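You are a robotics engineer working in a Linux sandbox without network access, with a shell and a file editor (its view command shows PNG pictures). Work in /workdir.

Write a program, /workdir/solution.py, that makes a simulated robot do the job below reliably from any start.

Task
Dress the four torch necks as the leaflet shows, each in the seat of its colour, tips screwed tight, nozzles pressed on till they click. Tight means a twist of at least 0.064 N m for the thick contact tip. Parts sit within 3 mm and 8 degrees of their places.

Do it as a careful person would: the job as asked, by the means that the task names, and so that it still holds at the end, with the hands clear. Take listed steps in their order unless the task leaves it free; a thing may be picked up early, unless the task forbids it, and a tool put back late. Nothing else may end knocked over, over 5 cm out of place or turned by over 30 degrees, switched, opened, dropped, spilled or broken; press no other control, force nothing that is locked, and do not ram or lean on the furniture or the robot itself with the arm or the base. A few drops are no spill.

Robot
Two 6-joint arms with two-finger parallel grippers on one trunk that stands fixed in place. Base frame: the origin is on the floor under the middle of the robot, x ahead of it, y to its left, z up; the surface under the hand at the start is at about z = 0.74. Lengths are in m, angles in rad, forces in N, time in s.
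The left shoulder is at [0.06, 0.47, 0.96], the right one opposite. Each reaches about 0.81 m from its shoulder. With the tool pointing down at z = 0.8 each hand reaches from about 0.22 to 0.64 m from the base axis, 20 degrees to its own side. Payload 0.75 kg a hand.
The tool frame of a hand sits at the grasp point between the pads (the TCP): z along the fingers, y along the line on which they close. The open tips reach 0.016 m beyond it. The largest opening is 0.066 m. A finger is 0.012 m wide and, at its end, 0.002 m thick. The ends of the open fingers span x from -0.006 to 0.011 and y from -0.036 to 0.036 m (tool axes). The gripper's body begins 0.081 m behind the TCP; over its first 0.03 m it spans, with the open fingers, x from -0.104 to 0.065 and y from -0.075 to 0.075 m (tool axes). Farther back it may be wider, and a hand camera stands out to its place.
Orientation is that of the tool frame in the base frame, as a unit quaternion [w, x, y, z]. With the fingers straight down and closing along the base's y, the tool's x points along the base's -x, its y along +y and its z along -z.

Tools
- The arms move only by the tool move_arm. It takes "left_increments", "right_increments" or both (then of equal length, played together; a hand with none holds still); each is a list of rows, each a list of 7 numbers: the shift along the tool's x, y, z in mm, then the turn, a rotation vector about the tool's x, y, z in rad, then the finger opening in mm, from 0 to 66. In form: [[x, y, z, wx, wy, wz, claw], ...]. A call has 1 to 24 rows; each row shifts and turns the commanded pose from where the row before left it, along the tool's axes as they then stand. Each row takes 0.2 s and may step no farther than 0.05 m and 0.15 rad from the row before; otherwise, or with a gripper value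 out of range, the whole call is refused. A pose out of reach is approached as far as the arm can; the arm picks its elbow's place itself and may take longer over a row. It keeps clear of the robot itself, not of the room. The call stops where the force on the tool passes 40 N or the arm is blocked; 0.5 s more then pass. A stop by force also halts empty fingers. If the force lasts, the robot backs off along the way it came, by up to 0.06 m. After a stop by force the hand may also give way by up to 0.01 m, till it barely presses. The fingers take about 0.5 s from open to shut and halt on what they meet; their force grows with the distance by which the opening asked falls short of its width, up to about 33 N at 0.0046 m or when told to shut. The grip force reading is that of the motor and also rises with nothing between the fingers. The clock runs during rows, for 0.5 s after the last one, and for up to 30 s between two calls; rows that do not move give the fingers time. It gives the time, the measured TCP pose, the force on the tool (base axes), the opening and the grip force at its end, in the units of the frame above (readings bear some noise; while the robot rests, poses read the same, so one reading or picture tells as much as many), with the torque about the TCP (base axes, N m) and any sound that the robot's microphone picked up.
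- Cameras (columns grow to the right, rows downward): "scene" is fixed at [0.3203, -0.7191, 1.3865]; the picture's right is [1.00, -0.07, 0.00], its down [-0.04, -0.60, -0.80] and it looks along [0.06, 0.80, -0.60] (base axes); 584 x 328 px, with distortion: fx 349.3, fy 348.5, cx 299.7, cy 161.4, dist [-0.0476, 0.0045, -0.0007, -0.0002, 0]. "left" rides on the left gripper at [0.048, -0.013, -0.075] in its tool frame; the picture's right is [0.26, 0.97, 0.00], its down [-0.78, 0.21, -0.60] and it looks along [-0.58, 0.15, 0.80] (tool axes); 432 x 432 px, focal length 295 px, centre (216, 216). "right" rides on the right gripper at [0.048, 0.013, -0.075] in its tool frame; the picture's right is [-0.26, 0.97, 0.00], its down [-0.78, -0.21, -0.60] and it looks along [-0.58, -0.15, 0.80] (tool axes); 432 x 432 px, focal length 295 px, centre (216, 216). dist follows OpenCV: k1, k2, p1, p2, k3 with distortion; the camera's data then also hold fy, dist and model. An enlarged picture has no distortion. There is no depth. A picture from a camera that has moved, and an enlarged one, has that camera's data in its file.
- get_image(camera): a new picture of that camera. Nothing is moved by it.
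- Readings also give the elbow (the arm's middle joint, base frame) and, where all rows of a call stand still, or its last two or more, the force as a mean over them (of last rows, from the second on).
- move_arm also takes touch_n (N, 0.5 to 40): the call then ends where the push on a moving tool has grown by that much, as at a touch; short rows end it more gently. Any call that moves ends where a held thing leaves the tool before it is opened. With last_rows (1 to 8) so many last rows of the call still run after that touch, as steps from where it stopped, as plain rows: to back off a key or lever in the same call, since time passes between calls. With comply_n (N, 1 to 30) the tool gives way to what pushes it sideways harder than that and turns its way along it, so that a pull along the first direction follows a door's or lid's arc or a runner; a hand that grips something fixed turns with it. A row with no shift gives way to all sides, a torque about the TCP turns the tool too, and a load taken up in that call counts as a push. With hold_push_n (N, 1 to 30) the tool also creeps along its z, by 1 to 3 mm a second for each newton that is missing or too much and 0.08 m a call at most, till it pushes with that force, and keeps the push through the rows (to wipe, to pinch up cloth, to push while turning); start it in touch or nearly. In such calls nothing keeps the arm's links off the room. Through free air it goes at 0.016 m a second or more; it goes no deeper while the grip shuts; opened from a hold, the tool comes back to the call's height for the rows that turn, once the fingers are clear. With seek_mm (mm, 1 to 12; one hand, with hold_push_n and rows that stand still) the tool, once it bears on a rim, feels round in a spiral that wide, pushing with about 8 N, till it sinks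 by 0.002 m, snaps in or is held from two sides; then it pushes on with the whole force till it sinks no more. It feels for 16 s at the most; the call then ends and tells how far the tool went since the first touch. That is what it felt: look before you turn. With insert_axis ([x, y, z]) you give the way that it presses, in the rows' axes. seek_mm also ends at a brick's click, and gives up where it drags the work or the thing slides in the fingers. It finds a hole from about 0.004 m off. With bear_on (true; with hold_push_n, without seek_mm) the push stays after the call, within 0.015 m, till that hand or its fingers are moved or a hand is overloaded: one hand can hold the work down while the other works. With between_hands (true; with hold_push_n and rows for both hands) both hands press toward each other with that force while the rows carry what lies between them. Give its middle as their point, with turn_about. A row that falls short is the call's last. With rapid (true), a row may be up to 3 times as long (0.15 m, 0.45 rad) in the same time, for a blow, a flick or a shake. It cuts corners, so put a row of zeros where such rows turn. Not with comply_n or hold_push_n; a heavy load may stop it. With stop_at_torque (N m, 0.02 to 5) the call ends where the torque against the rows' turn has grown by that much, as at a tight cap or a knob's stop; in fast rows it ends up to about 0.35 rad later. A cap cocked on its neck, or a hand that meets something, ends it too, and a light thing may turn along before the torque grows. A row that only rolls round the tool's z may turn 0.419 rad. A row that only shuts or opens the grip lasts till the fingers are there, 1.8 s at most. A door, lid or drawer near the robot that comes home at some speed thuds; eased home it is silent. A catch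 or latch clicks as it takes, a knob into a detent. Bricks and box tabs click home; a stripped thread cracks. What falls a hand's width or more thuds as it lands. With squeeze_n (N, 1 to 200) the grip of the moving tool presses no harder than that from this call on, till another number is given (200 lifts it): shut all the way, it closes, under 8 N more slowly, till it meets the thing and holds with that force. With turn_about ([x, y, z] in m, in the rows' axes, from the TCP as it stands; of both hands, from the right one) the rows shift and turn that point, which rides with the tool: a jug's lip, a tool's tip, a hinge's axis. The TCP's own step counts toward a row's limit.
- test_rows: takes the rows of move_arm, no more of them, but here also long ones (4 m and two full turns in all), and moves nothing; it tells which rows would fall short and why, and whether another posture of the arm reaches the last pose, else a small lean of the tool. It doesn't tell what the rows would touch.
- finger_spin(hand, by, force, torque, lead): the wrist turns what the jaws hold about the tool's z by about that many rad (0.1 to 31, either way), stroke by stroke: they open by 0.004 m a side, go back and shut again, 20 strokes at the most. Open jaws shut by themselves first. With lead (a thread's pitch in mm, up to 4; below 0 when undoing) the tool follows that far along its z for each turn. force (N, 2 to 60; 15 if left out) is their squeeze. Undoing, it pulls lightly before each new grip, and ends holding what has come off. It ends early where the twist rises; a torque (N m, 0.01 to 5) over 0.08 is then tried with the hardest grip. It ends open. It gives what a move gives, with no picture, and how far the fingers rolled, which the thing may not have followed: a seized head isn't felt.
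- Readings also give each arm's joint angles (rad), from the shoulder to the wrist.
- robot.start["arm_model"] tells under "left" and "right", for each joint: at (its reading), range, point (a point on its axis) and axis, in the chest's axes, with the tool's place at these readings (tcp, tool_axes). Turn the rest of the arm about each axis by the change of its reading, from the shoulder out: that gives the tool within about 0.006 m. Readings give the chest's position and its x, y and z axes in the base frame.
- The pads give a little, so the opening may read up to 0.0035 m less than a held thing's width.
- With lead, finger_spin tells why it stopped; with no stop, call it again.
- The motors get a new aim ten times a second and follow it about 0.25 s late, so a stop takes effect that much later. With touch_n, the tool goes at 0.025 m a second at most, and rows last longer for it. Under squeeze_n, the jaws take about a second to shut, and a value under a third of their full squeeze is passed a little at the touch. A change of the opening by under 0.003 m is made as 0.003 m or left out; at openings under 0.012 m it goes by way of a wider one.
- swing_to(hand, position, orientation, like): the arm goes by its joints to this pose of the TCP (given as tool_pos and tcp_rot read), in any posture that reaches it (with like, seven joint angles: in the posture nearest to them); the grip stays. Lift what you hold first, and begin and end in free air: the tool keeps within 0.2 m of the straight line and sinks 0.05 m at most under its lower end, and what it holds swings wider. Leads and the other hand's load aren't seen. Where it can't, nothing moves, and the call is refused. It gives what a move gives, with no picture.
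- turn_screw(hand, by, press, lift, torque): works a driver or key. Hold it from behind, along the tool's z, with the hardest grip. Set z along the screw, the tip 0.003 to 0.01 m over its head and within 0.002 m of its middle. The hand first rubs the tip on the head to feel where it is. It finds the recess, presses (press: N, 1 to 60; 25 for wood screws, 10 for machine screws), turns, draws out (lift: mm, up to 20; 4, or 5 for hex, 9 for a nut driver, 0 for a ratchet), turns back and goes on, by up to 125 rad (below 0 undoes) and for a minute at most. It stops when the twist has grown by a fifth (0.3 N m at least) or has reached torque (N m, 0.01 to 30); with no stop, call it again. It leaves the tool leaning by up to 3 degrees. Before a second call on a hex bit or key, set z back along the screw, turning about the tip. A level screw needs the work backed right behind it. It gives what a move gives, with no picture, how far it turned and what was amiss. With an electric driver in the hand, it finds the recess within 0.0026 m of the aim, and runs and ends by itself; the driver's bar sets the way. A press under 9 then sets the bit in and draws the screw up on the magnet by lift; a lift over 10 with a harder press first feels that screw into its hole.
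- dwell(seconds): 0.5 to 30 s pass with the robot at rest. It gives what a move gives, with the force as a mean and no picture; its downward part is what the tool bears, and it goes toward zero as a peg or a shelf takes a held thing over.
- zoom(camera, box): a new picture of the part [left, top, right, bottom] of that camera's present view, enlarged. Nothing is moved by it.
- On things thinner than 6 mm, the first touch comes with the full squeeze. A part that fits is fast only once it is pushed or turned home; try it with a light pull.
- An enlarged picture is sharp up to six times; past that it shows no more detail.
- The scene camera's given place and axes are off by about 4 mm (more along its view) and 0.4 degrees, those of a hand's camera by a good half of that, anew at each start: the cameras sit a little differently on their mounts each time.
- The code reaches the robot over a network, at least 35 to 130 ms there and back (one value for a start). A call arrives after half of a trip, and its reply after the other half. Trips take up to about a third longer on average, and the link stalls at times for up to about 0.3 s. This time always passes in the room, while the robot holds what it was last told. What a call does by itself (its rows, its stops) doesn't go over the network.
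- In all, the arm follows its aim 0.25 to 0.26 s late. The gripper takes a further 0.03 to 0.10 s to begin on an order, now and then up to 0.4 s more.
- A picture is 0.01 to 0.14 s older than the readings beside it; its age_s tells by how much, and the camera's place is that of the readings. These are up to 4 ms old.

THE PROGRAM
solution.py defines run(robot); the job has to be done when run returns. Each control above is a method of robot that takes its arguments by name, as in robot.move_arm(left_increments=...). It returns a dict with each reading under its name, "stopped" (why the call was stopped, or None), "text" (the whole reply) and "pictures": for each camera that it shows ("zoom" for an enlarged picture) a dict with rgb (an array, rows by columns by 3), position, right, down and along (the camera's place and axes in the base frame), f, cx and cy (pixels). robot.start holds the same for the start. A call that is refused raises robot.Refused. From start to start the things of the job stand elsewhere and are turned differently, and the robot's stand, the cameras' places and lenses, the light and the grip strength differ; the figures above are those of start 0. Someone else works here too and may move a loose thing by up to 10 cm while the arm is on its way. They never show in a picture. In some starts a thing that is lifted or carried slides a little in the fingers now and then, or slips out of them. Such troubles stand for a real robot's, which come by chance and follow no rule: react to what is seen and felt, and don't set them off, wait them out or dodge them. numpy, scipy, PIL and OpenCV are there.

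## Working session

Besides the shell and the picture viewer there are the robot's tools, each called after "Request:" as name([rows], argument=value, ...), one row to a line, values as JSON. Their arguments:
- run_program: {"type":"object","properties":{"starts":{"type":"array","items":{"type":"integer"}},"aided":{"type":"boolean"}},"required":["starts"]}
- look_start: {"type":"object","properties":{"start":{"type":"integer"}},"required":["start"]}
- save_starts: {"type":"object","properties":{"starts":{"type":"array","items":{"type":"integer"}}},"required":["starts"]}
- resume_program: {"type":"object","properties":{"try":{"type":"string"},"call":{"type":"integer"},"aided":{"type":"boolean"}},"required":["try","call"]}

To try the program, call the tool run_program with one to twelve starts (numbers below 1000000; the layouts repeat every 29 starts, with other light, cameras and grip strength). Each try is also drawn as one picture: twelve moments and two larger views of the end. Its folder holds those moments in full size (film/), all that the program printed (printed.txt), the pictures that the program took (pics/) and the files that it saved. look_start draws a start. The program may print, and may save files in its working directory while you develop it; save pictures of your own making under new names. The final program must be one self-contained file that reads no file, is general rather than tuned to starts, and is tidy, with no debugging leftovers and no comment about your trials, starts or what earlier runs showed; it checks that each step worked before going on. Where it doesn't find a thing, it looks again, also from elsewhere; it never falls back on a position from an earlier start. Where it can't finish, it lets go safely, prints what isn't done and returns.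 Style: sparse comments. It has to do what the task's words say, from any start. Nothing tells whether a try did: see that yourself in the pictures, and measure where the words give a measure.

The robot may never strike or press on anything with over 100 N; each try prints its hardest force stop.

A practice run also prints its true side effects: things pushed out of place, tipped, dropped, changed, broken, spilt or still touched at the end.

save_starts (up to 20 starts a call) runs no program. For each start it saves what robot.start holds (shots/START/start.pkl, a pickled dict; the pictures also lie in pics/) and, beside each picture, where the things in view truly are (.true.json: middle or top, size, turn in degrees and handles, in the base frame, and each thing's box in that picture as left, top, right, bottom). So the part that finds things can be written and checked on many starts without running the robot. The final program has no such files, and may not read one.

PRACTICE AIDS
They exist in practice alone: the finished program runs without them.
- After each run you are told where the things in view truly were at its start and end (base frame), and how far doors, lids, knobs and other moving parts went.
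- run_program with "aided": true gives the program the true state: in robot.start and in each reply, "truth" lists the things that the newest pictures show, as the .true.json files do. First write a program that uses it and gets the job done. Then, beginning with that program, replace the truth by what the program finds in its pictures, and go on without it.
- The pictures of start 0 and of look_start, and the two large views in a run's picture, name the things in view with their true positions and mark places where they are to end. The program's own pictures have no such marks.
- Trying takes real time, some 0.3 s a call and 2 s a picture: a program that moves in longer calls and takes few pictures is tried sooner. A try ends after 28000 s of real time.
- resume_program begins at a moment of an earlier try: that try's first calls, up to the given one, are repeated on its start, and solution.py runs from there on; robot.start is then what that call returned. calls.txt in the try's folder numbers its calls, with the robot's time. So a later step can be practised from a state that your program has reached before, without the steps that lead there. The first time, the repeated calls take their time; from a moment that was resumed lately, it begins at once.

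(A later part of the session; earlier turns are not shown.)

```bash
cd /workdir && cat src/job.py src/plan.py
```

```text
class Job(Worker):
    """Finds the bench and the parts, and dresses the necks in the leaflet's order."""

    def __init__(self, robot):
        super().__init__(robot)
        self.routes, self.goal, self.trouble, self.views = None, None, None, []

    def rise_and_rest(self, arm):
        """The first move, before the bench is known: high over it to the arm's own side."""
        q = arm.q
        while fk(arm.hand, q)[2, 3] < 1.03:
            q[1] -= 0.03
        arm.follow([q, arm.rest])

    def take_sight(self, view, span):
        turn_to_fixtures(view, span)
        information = fit_fixtures(view, self.world.hidden, (10, 6, 4, 2, 2), [0.02] * 3 + [0.2] * 3)
        if information is not None:
            view.arm.add_sight(view, information)
            self.views.append(view)
        return information is not None

    def find_bench(self, arm, guess):
        """Looks for the rail, first where it is guessed to be and then to either side; sets the arm's origin."""
        for aside in (0, -0.12, 0.12, -0.24, 0.24, 0.06, -0.06):
            arm.origin, arm.claw = shifted(guess, aside * EY), 66.0
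            view = self.look(arm, np.array((-0.06, 0, 0.76)), (0.34, 0.38), (0.2, 0.4, 0.6, 0.75), floor=0.88)
            if view:
                arm.grip(0.032)
                arm.fit_mount([view, arm.picture()])
                view.T = arm.model(view.q) @ arm.mount
                F = inv(search_fixtures(view)[0])
                arm.origin, view.T = F @ arm.origin, F @ view.T
                if self.take_sight(view, 0.1):
                    return
        raise Setback("the rail cannot be found")

    def calibrate(self, arm):
        """Looks at the fixtures from many postures, to learn where the hand truly is for given readings."""
        done, views = [arm.q], []

        def cost(q):
            novelty = np.linalg.norm((q[:, None] - np.array(done)) * (2, 2, 1.5, 0.7, 1.2, 0.5), axis=2).min(1)
            return 0.15 * np.abs(q - arm.q).max(1) + 0.5 * np.maximum(np.abs(q[:, 3]) - 1.8, 0) - np.minimum(novelty, 1 if early else 1.8)
        while len(arm.sights) < 12 and len(done) < 20:
            early = len(arm.sights) < 4
            arm.claw = (66.0, 66.0, 36.0)[len(done) % 3]
            ranges = ((0.28, 0.33), (0.2, 0.5, 0.7)) if early else ((0.17, 0.22, 0.28), (0.2, 0.5, 0.75, 0.95))
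            view = self.look(arm, np.array((-0.045, 0, 0.76)), *ranges, cost, 0.86 if early else TABLE + 0.03)
            done.append(arm.q)
            if view:
                views.append(view)
                self.take_sight(view, 0.1 if early else 0.03)
        if len(arm.sights) < 7:
            raise Setback("the fixtures cannot be made out")
        arm.fit_mount(views)
        arm.fit_errors()

    def sweep(self, arm, targets, distances=(0.33,)):
        """Pictures of those of these places on the table that lie on the arm's side."""
        arm.claw, other = 66.0, SHOULDER[HANDS[arm.hand == "left"]]
        X = [np.array((*xy, TABLE)) for xy in targets]
        X = [p for p in X if np.linalg.norm(p - arm.shoulder) < np.linalg.norm(p - apply(arm.origin, other)) + 0.08]
        views = [self.look(arm, p, distances, (0.05, 0.25, 0.45, 0.65, 0.85)) for p in X]
        return [v for v in views if v]

    def get_bearings(self):
        middle = np.mean([arm.T[1, 3] for arm in self.arms]) - 0.04
        guess, arms = pose(p=(-0.5, -middle, 0)), sorted(self.arms, key=lambda arm: abs(arm.shoulder[1] - middle))
        for arm in self.arms:
            self.rise_and_rest(arm)
        for arm in arms:
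            self.find_bench(arm, guess)
            self.calibrate(arm)
            self.views += self.sweep(arm, OVERVIEW)
            guess = arm.base(arm.errors)
        self.world.leaflet = find_leaflet(self.views) or self.world.leaflet
        read_colours(self.world, self.views)
        self.survey(self.views)
        self.views = []

    def survey(self, views=()):
        """Finds the loose parts anew; while some are missing, it looks from other places too."""
        before, views = self.world.loose(), list(views)
        for targets, distances, needed in ((OVERVIEW * (not views), (0.33,), 1.1), (CORNERS, (0.24, 0.28), 0.9)):
            for arm in sorted(self.arms, key=lambda arm: arm is not self.busy):
                views += self.sweep(arm, targets, distances)
            self.world.things = [t for t in self.world.things if t.station]
            find_parts(self.world, views, needed)
            self.search_stations()
            if not any(self.world.missing(shape) for shape in LEVELS):
                break
        self.world.phantoms = [t for t in self.world.phantoms if t.station and self.world.missing(t.shape)]
        for thing in self.world.things:
            if thing.shape is NECK and not thing.colour:
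                thing.colour = min({s.colour for s in self.world.seats} - {t.colour for t in self.world.things})
        for thing in self.world.loose():
            for old in before:
                if old.shape is thing.shape and old.turn_known and np.linalg.norm(old.middle - thing.middle) < 0.004:
                    thing.T, thing.turn_known = old.T, True
        self.stale = False

    def search_stations(self):
        """Looks whether a missing part has come to rest on a station."""
        for station in self.world.seats + self.world.pockets:
            shape = (list(LEVELS) + [None])[len(self.world.stack(station))]
            if shape and self.world.missing(shape) and (station.is_seat or shape is NECK):
                thing = Thing(shape, shifted(station.T, LEVELS[shape][2] * EZ), station)
                self.world.things.append(thing)
                if not self.seen_on_station(thing, looks=1):
                    self.world.things.remove(thing)

    def holder(self):
        return next((arm for arm in self.arms if arm.held), None)

    def part_on(self, station, shape):
        return next((t for t in self.world.stack(station) if t.shape is shape), None)

    def clear_corners(self):
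        """Moves one of the parts that the seated necks would shut in; tells whether there was one."""
        later, kinds = copy.copy(self.world), list(LEVELS)
        for thing in self.world.loose():
            later.things = [t for t in self.world.loose() if kinds.index(t.shape) >= kinds.index(thing.shape)]
            later.things += [Thing(shape, shifted(s.T, LEVELS[shape][2] * EZ), s) for s in self.world.seats for shape in kinds]
            poses = [thing.T] if thing.turn_known else [thing.T, thing.T @ pose(rx(np.pi), thing.shape.length * EZ)]
            if max(taking_costs(later, self.arms, thing, P).min() for P in poses) < 1.3:
                continue
            now, then = (self.ways_to_move(world, thing)[0][0] for world in (self.world, later))
            if now < then + 0.3 * (thing.middle[0] > 0) - 0.1:
                self.relocate(thing, np.zeros((2, 1))) if thing.turn_known else self.inspect(thing)
                return True
        return False

    def seat_of(self, neck):
        return next(s for s in self.world.seats if s.colour == neck.colour)

    def next_neck(self):
        """Takes one step toward having the necks in their seats; tells whether there was any to take."""
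        arm, necks = self.holder(), [t for t in self.world.things if t.shape is NECK]
        self.routes = routes = self.routes or NeckRoutes(self.world, self.arms)
        taken = [t.station for t in necks if t.station]
        if arm:
            neck = arm.held
            self.check_hold(arm, [arm.picture()])
            if not neck.turn_known:
                raise Setback(f"the foot of the {neck} cannot be made out")
            standing = routes.costs(self.seat_of(neck), taken)[2]
            costs, flips = np.array([station_stances(self.world, arm, NECK, s, [inv(neck.T)]) for s in routes.stations])[:, :, 0].swapaxes(0, 1)
            costs = costs + np.tile(standing, 2) + [[99 * (s in taken)] for s in routes.stations]
            i, j = cheapest(costs + self.noise(costs.shape))
            self.put(arm, routes.stations[i], AZIMUTHS[j], flips[i, j])
            return True
        if self.world.missing(NECK):
            self.stale = True
            raise Setback("a neck is missing")
        for neck in necks:
            if not neck.station:
                return self.fetch(NECK, [np.minimum(routes.costs(self.seat_of(neck), taken)[1].mean(-1) / 5, 5)]) is not None
            if neck.station is self.seat_of(neck) and not neck.home:
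                self.press_again(neck)
                return True
        left = {t.station: t for t in necks if t.station is not self.seat_of(t)}
        if not left:
            return False
        begun = [s for s, t in left.items() if t.turn_known]
        start = (begun or routes.best_order({s: self.seat_of(t) for s, t in left.items()}, [s for s in taken if s not in left])[1])[0]
        neck = left[start]
        held = routes.costs(self.seat_of(neck), [s for s in taken if s is not start])[1]
        turn_ = round(np.arctan2(neck.T[1, 0], neck.T[0, 0]) / AZIMUTHS[1])
        later = held[..., (turn_ - np.arange(72)) % 36] if neck.turn_known else held.mean(-1, keepdims=True)
        costs, flips = np.array([station_stances(self.world, arm, NECK, start, GRASPS[NECK]) for arm in self.arms]).swapaxes(0, 1)
        k = cheapest(costs + later + self.noise(costs.shape))
        T = pose(rz(AZIMUTHS[k[2]]), neck.T[:3, 3]) @ GRASPS[NECK][k[1]]
        self.take(neck, Hold(0, self.arms[k[0]], T, flips[k], 2 * NECK.radius + 0.005))
        return True

    def fetch(self, shape, wanted):
        """Takes a loose part so that it can go to one of the stations; wanted is the cost of that [station, arm, grasp].

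        If no part lies right for that, one is moved instead.
        """
        parts = self.world.loose(shape)
        for thing in parts:
            if not thing.turn_known:
                self.inspect(thing)
        if not parts:
            self.stale = True
            raise Setback(f"a {shape.name} is missing")
        costs = np.array([taking_costs(self.world, self.arms, t, t.T) for t in parts])[:, None] + wanted
        costs += self.noise(costs.shape)
        pairs = np.minimum(costs.min((2, 3)), 6)
        for i, j in sorted(zip(*linear_sum_assignment(pairs)), key=pairs.__getitem__):
            thing = parts[i]
            if pairs[i, j] < min(2.5 + self.doubt, 6):
                a, g = cheapest(costs[i, j])
                T, opening = direct_grasps(shape, thing.T)[g], 2 * shape.radius + 0.007
                cost, flip = stances(self.world, self.arms[a], T, opening, [thing])
                k = (cost + self.noise(len(T))).argmin()
                self.take(thing, Hold(0, self.arms[a], T[k], flip[k], opening))
                thing.turn_known = shape is not NECK
                return j
            if self.relocate(thing, wanted[j]):
                return j
        raise Setback(f"no {shape.name} can be got at")

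    def next_part(self, shape, below):
        """Takes one step toward having a part of this kind home on each neck; tells whether there was any to take."""
        arm = self.holder()
        seats = [s for s in self.world.seats if self.part_on(s, below) and not self.part_on(s, shape)]
        if arm:
            self.check_hold(arm, [arm.picture()])
            costs, flips = np.array([station_stances(self.world, arm, shape, s, [inv(arm.held.T)]) for s in seats])[:, :, 0].swapaxes(0, 1)
            costs += self.noise(costs.shape) + [[0.8 * (s is not self.goal)] for s in seats]
            if costs.min() < 5 and self.doubt < 3:
                i, j = cheapest(costs)
                self.put(arm, seats[i], AZIMUTHS[j], flips[i, j])
            else:
                self.set_down(arm, np.zeros((2, 1)))
            return True
        for thing in self.world.things:
            if thing.shape is shape and thing.station and not thing.home:
                (self.screw if shape is TIP else self.press_again)(thing)
                return True
        if seats:
            wanted = [[station_stances(self.world, a, shape, s, GRASPS[shape], AZIMUTHS[::2])[0].min(-1) for a in self.arms] for s in seats]
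            self.goal = seats[self.fetch(shape, np.array(wanted))]
        return bool(seats)

    def recover(self):
        """Frees the hand after a setback."""
        arm = self.busy
        if arm is None:
            return
        if arm.slipped:
            arm.held, self.stale = None, True
        if not arm.held and arm.claw < 30:
            arm.grip(arm.reading("opening") + 0.012)
        if room(self.world, arm, arm.q, held=arm.held) < 0.012:
            self.withdraw(arm)

    def persist(self, step, shape=None):
        """Repeats a step, which handles parts of one kind, till there is nothing left to it; starts afresh after each setback."""
        self.doubt = 0
        for _ in range(60):
            try:
                if self.trouble:
                    self.recover()
                if (arm := self.holder()) and arm.held.shape is not shape:
                    self.set_down(arm, np.zeros((2, 1)))
                if self.stale and not self.holder():
                    self.survey()
                if not step():
                    return
                self.trouble, self.doubt = None, max(self.doubt - 0.5, 0)
            except Setback as setback:
                print("setback:", setback)
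                self.trouble, self.doubt = setback, self.doubt + 1
                if self.doubt > 7:
                    break
        raise Setback(str(self.trouble or "the work does not get on"))

    def review(self):
        """Looks at all nozzles once more; tells whether one needed another push."""
        for seat in self.world.seats:
            if nozzle := self.part_on(seat, NOZZLE):
                self.confirm(nozzle)
        return self.next_part(NOZZLE, TIP)

    def work(self):
        if not any(self.world.stack(s) for s in self.world.seats):
            with contextlib.suppress(Setback):
                self.persist(self.clear_corners)
        self.persist(self.next_neck, NECK)
        for below, shape in zip(LEVELS, list(LEVELS)[1:]):
            self.persist(functools.partial(self.next_part, shape, below), shape)
        self.persist(self.review, NOZZLE)

    def wind_up(self):
        """Lays down what is still held and takes the hands away."""
        for _ in range(4):
            try:
                self.recover()
                if self.holder():
                    self.set_down(self.holder(), np.zeros((2, 1)))
                return self.park()
            except Setback as setback:
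                print("setback:", setback)
                self.doubt += 1

    def report(self):
        undone = [f"the {shape.name} on {seat}" for shape in LEVELS for seat in self.world.seats
                  if not any(t.shape is shape and t.home and t.colour in (None, seat.colour) for t in self.world.stack(seat))]
        print("Not done: " + ", ".join(undone) if undone else "All four necks are dressed.")
< truncated lines 296-356 >
...() for k in range(min(4, len(path))))

    pairs = sorted(itertools.product(exits(arm, start), exits(arm, goal)), key=lambda pair: np.abs(ends - pair).sum())
    for growth, raised, (p, q) in itertools.product((0.15, 0.06, 0.015), (0, 0.3, 0.6), pairs):
        middle = (p + q) / 2 - raised * np.eye(6)[1]
        # The wrist passes its straight posture with all other joints at rest.
        over = [np.where(np.arange(6) == 4, 0.3 * np.sign(end[4]), middle) for end in (p, q) if p[4] * q[4] < 0]
        stops = [tuple(s) for s in [start, p] + (over or [middle] * (raised > 0)) + [q, goal]]
        legs = list(zip(stops, stops[1:]))
        if all(clear(a, b, growth) for a, b in legs[-1:] + legs[:-1]):
            return [np.array(b) for a, b in legs if a != b] or [goal]
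    return None


def widest(world, arm, poses, flip, openings, skip):
    """The widest of these openings that leaves the fingers room at all the poses."""
    q = arm.reach(np.array(poses), flip)
    return max(openings, key=lambda o: min(room(world, arm, q, o, None, skip, TABLE - 0.001).min(), 0.0015) + 1e-3 * o)


def viewpoints(arm, target, distances, slants):
    """Joint vectors from which the camera has the target ahead of the fingertips, and the slant of each view."""
    distance, slant, side, spin, flip = combinations(distances, slants, np.arange(0, 6.28, 0.4), np.arange(0, 6.28, 0.4), (1, -1))
    R = aim(side, slant, spin)
    q = arm.reach(pose(R @ rx(-0.25), target - distance[:, None] * R[..., 2]) @ inv(arm.mount), flip)
    ok = ease(q) > 0.4
    ok[ok] = clear_of_trunk(arm.hand, q[ok])
    return q[ok], slant[ok]


def grasp(tilt, height, pad):
    """The tool's pose in a part's frame: leaned by tilt from straight down, with the point pad (x, z) on the part's axis."""
    R = aim(0, np.radians(tilt))
    return pose(R, height * EZ - R @ (pad[0], 0, pad[1]))


def upright_grasp(tilt, lowest):
    """A grasp of a short standing part, with the fingertips at a given height."""
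    t = np.radians(tilt)
    return grasp(tilt, lowest + 0.004 * np.cos(t) + 0.006 * np.sin(t), (0.005, 0.012))


def lying_grasp(tilt, height, below):
    """A grasp of a lying part, with the fingertips a given way below its axis."""
    lean = np.radians(abs(90 - tilt))
    return grasp(tilt, height, (0.003, 0.016 - (below - 0.005 * np.sin(lean)) / np.cos(lean)))


AZIMUTHS = np.arange(72) * np.pi / 36
FINGERTIP = np.array((0.0034, 0, 0.016))
GRASPS = {NECK: [grasp(tilt, height, (0.004, 0.008)) for tilt, height in ((25, 0.065), (38, 0.055), (50, 0.045), (62, 0.042))],
          RING: [upright_grasp(tilt, 0.002) for tilt in (20, 30, 40, 50)],
          DIFFUSER: [upright_grasp(tilt, 0.006) for tilt in (20, 30, 40, 50)] + [lying_grasp(tilt, 0.0105, 0.007) for tilt in (60, 80)],
          TIP: [lying_grasp(tilt, 0.019, 0.0045) for tilt in (55, 68, 80, 95, 110)],
          NOZZLE: [lying_grasp(tilt, 0.028, 0.011) for tilt in (55, 68, 80, 95, 110)]}
GRIPPED = {NECK: 0.0232, RING: 0.0283, DIFFUSER: 0.0188, TIP: 0.0108, NOZZLE: 0.0271}
# Heights of a part's lower end above the neck's: where it is just clear, where it starts to fit closely, where it rests.
LEVELS = {NECK: (FOOT, FOOT, 0), RING: (0.134, 0.112, 0.085), DIFFUSER: (0.134, 0.134, 0.112), TIP: (0.134, 0.134, 0.1255),
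          NOZZLE: (0.16, 0.131, 0.095)}


def stances(world, arm, T, opening, skip, lifts=(0.04,)):
    """The cost (inf: unfit) of tool poses from which the hand is also to draw back and to rise, and the wrist's flip for each."""
    shape, T = T.shape[:-2], T.reshape(-1, 4, 4)
    fingertips = apply(T, [p for side in (-1, 1) for p in finger_corners(opening, side, FINGER[:2])])
    costs, least = np.full((2, len(T)), np.inf), 0.08 - 0.07 * world.daring
    for cost, flip in zip(costs, (1, -1)):
        i = np.flatnonzero((ease(arm.reach(T, flip)) > least) & (fingertips[..., 2].min(-1) > TABLE + 0.0005))
        qs = np.array([arm.reach(P, flip) for P in [T[i], backed(T[i], 0.04)] + [shifted(T[i], h * EZ) for h in lifts]])
        easy, space = ease(qs).min(0), np.full(len(i), 0.009)
        ok = (easy > least) & clear_of_trunk(arm.hand, qs).all(0) & (np.ptp(qs, axis=0).max(-1) < 1)
        for q in qs:
            for k in np.array_split(np.flatnonzero(ok), ok.sum() // 300 + 1) if ok.any() else ():
                space[k] = np.minimum(space[k], room(world, arm, q[k], opening, None, skip, TABLE - 0.008))
            ok &= space > 0
        cost[i[ok]] = 0.2 / (easy[ok] + 0.08 - least) + 0.003 / (space[ok] + 0.001) + np.abs(qs[0, ok]) @ (0, 0, 0, 0.05, 0, 0.02) - 0.5
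    return costs.min(0).reshape(shape), (1 - 2 * costs.argmin(0)).reshape(shape)


def direct_grasps(shape, P):
    """Tool poses [grasp, turn] at a part that rests at P, by the grasps with which it can be put in its place."""
    turns = AZIMUTHS[::2] if abs(P[2, 2]) > 0.8 else np.array([0, -0.1, 0.1])
    return P @ pose(rz(turns)) @ np.array(GRASPS[shape])[:, None]


def taking_costs(world, arms, thing, P):
    """The cost [arm, grasp] of taking a part from the table, were it to rest at P."""
    T = direct_grasps(thing.shape, P)
    return np.array([stances(world, arm, T, 2 * thing.shape.radius + 0.007, [thing])[0].min(-1) for arm in arms])


def station_stances(world, arm, shape, station, grasps, azimuths=AZIMUTHS):
    """Stances [grasp, azimuth] at a part that is in its place on a station."""
    clear, _, rest = LEVELS[shape]
    T = station.T @ pose(rz(azimuths), rest * EZ) @ np.array(grasps)[:, None]
    skip = [t for t in world.stack(station) if t.shape is shape]
    return stances(world, arm, T, 2 * shape.radius + 0.009, skip, ((clear - rest) / 2, clear - rest + 0.015))


def loose_holds(thing):
    """Other ways to grip a part on the table: tool poses, their costs, the opening, the skew and the width that is gripped."""
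    shape, r = thing.shape, thing.shape.posts[:, 0].max()
    yaw, width = np.arctan2(thing.T[1, 2], thing.T[0, 2]), GRIPPED[shape]

    def poses(headings, leans, sways, spots, depth):
        heading, lean, sway, spot = combinations(headings, np.linspace(-1.14, 1.14, leans), sways, spots)
        R = ry(np.pi - lean)
        edge = np.column_stack([0.0034 + np.clip(0.0075 * lean, -0.003, 0.003), 0 * lean, np.full(len(lean), 0.016)])
        p = np.outer(depth / 2 * np.tan(lean), EX) - depth * EZ - (R @ edge[..., None])[..., 0]
        T = pose(rz(heading) @ rx(sway), apply(thing.T, np.outer(spot, EZ))) @ pose(R, p)
        return T, np.abs(sway) + 0.3 * np.abs(lean) + 20 * np.abs(spot - np.median(spots))
    if thing.upright:
        for depth in (0.003, 0.0045, 0.006):
            T, cost = poses(AZIMUTHS[::2], 49, (0, -0.15, 0.15), [shape.length], depth)
            yield T, cost + 200 * (0.006 - depth), 2 * r + 0.006, 0, width
        return
    spots = {TIP: (0.013, 0.018, 0.023), NOZZLE: (0.006, 0.015, 0.028, 0.04, 0.056), NECK: (0.045, 0.065)}.get(shape, [shape.length / 2])
    for skew in (0, -0.35, 0.35, -0.7, 0.7):
        T, cost = poses(yaw + skew + AZIMUTHS[::36], 25, (0, -0.15, 0.15, -0.3, 0.3), spots, max(0.0035, 0.45 * r))
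        yield T, cost + 2 * skew ** 2, 2 * r / np.cos(skew) + 0.01 * abs(np.tan(skew)) + 0.006, skew, width
    if shape is TIP:
        for skew in (0, -0.15, 0.15):
            T, cost = poses(yaw + skew + AZIMUTHS[18::36], 25, [0], [shape.length / 2], 0.0035)
            yield T, cost + 0.4 + 3 * abs(skew), shape.length + 0.008, skew, shape.length - 0.001


Hold = collections.namedtuple("Hold", "cost arm T flip opening skew width", defaults=(0, None))


def best_hold(world, arms, thing, noise=np.zeros):
    holds = []
    for T, extra, opening, skew, width in loose_holds(thing):
        for arm in arms:
            cost, flip = stances(world, arm, T, opening, [thing])
            k = (cost + extra + noise(len(T))).argmin()
            holds.append(Hold(cost[k] + extra[k], arm, T[k], flip[k], opening, skew, width))
    return min(holds, key=lambda h: h.cost + noise(1)[0])


def push_starts(thing, way, height):
    """Poses with the shut fingertips just behind a part, or within a ring, and a cost for each."""
    shape, across = thing.shape, abs(way @ thing.T[:3, 2]) < 0.5
    spots = (0, -0.22, 0.22, -0.44, 0.44) if across and not thing.upright else (0,)
    side, tilt, roll, spot = combinations(AZIMUTHS[::3], (0.15, 0.3, 0.45, 0.6, 0.72, 0.82, 0.92, 1.1), AZIMUTHS[::6], spots)
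    R, fingers = aim(side, tilt, roll), np.vstack([FINGER_SHELL, FINGER_SHELL * (1, -1, 1)])
    fingers = fingers[fingers[:, 2] > 0.01 - 3 * shape.radius]
    T = pose(R, apply(thing.T, np.outer((0.5 + spot) * shape.length, EZ)) - R @ FINGERTIP)
    T[:, 2, 3] += TABLE + height - apply(T, fingers)[..., 2].min(-1)
    if shape is RING:
        return T[tilt < 0.8], 0.4 + 0.4 * tilt[tilt < 0.8]
    near, far = np.zeros(len(T)), np.full(len(T), shape.length / 2 + 0.03)
    for _ in range(7):
        back = (near + far) / 2
        clear = shape.distance(apply(inv(thing.T) @ shifted(T, -np.outer(back, way)), fingers)).min(-1) > 0.001
        near, far = np.where(clear, near, back), np.where(clear, back, far)
    play = np.maximum(far - (shape.radius if across else shape.length / 2), 0.002)
    return shifted(T, -np.outer(far, way)), 100 * play + np.abs(spot) + 0.7 * height / shape.radius


def best_push(world, arms, thing, noise=np.zeros):
    """For a part that cannot be gripped: the hold from which and the pose to which to push it."""
    start, shell, options = thing.T, apply(thing.T, thing.shape.shell), []
    space, r = min(world.gaps(shell, [thing], 0).min() - 0.001, 0.002), thing.shape.radius

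    @functools.cache
    def later(d):
        thing.T = shifted(start, np.array(d))
        cost, reach = best_hold(world, arms, thing).cost, min(np.linalg.norm(thing.middle - arm.shoulder) for arm in arms)
        thing.T = start
        stuck = 10 + 30 * max(reach - 0.65, 0) - 60 * world.gaps(shell + d, [thing], 0).mean()
        return min(cost + 10 * np.linalg.norm(d), stuck) + noise(1)[0]
    yaws = AZIMUTHS[::6] if thing.upright else np.arctan2(start[1, 2], start[0, 2]) + AZIMUTHS[::18]
    for way in rz(yaws)[..., 0]:
        steps = np.outer((0.012, 0.025, 0.04, 0.06), way)
        steps = steps[np.cumprod(world.gaps(shell + steps[:, None], [thing], 0).min(1) > space) > 0]
        rolls = not thing.upright and abs(way @ start[:3, 2]) < 0.5
        for height in ((0.003, r, 1.5 * r, 1.85 * r) if rolls else (0.003,)) * bool(len(steps)):
            T, extra = push_starts(thing, way, height)
            for arm in arms:
                cost, flip = stances(world, arm, T, 0, [thing])
                for k in np.argsort(cost + extra + noise(len(T)))[:min(np.isfinite(cost).sum(), 24):4]:
                    ends = shifted(T[k], steps + 0.003 * way + (0.003 - height) * EZ)
                    free = np.cumprod(stances(world, arm, ends, 0, [thing])[0] < np.inf) > 0
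                    options += [(Hold(cost[k] + extra[k] + later(tuple(d)), arm, T[k], flip[k], 0), end) for end, d in zip(ends[free], steps)]
    return min(options, key=lambda o: o[0].cost, default=(Hold(np.inf, *[None] * 4), None))


def free_spots(world, shape, upright, arms):
    """Resting poses [spot, turn] with room around them, those within easy reach of the arms first."""
    xy = np.column_stack(combinations(*(np.arange(a + 0.045, b - 0.045, 0.02) for a, b in WORK_AREA.T + ((0.02, 0), (0, 0)))))
    X = np.column_stack([xy, np.full(len(xy), TABLE + 0.006)])
    spare = world.gaps(X, floor=0, within=0.1) - (shape.radius if upright else shape.length / 2) - 0.022
    strain = sum(np.abs(np.linalg.norm(xy - arm.shoulder[:2], axis=1) - 0.42) for arm in arms) - 3 * np.minimum(spare, 0.02)
    order = [i for i in np.argsort(strain) if spare[i] > 0]
    return [np.array([resting(shape, upright, xy[i], yaw) for yaw in AZIMUTHS[::4]]) for i in order]


def longest_arc(world, arm, station, G):
    """The longest smooth run of azimuths, clockwise, through which the hand can turn a contact tip."""
    azimuths, best = -np.arange(-72, 73) * np.pi / 36, (0, None, None)
    T = station.T @ pose(rz(azimuths), (LEVELS[TIP][2] + 0.002) * EZ) @ G
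    cost, flip = stances(world, arm, T, 0.026, [t for t in world.stack(station) if t.shape is TIP], (0.004,))
    q = arm.reach(T, flip)
    breaks = np.flatnonzero(~(np.abs(np.diff(q, axis=0)).max(1) < 0.3) | (cost[1:] > 0.9) | (cost[:-1] > 0.9))
    for run in np.split(np.arange(len(T)), breaks + 1):
        if len(run) > best[0]:
            best = len(run), azimuths[run], flip[run[0]]
    return best


class NeckRoutes:
    """A neck's foot fits its seat only two ways round, and an arm reaches a station only from some sides, if at all.

    So a neck may have to be set down in a free pocket or seat and taken anew. Turns count in steps of 5 degrees.
    """

    def __init__(self, world, arms):
        self.stations, scene, costs = world.pockets + world.seats, copy.copy(world), []
        for other in self.stations + [None]:
            scene.things = world.loose() + ([Thing(NECK, other.T, other)] if other else [])
            costs.append([[station_stances(scene, arm, NECK, s, GRASPS[NECK])[0] for s in self.stations] for arm in arms])
        self.beside = np.array(costs)

    def costs(self, goal, taken):
        """The cost of a stance [arm, station, grasp, azimuth], and those left for a neck that is held [arm, grasp, turn
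        in the hand] or that stands [station, turn]."""
        taken, goal = [self.stations.index(s) for s in taken], self.stations.index(goal)
        stance = 1 + self.beside[taken + [-1]].max(0)
        stance[:, taken] = np.inf
        azimuth, turn_ = np.ogrid[:72, :36]
        standing = np.full((8, 36), np.inf)
        for _ in range(5):
            standing[4:, 1:], standing[goal, 0] = np.inf, 0
            held = (stance[..., None] + standing[:, None, (azimuth + turn_) % 36]).min((1, 3))
            standing = (stance[..., None] + held[:, None, :, (turn_ - azimuth) % 36]).min((0, 2, 3))
            standing[4:] += 1.5
        standing[4:, 1:], standing[goal, 0] = np.inf, 0
        return stance, np.minimum(held, 99), standing

    def best_order(self, goals, seated):
        """The order in which to move the necks; goals maps where each stands to its seat."""
        @functools.cache
        def finish(done):
            options = []
            for start in goals.keys() - done:
                taken = seated + [goals[s] if s in done else s for s in goals if s is not start]
                stance, held, _ = self.costs(goals[start], taken)
                cost = min((stance[:, self.stations.index(start)].min(-1) + held.mean(-1)).min(), 99) + 99 * (goals[start] in taken)
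                later, order = finish(done | {start})
                options.append((cost + later, [start] + order))
            return min(options, key=lambda o: o[0], default=(0, []))
        return finish(frozenset())
```

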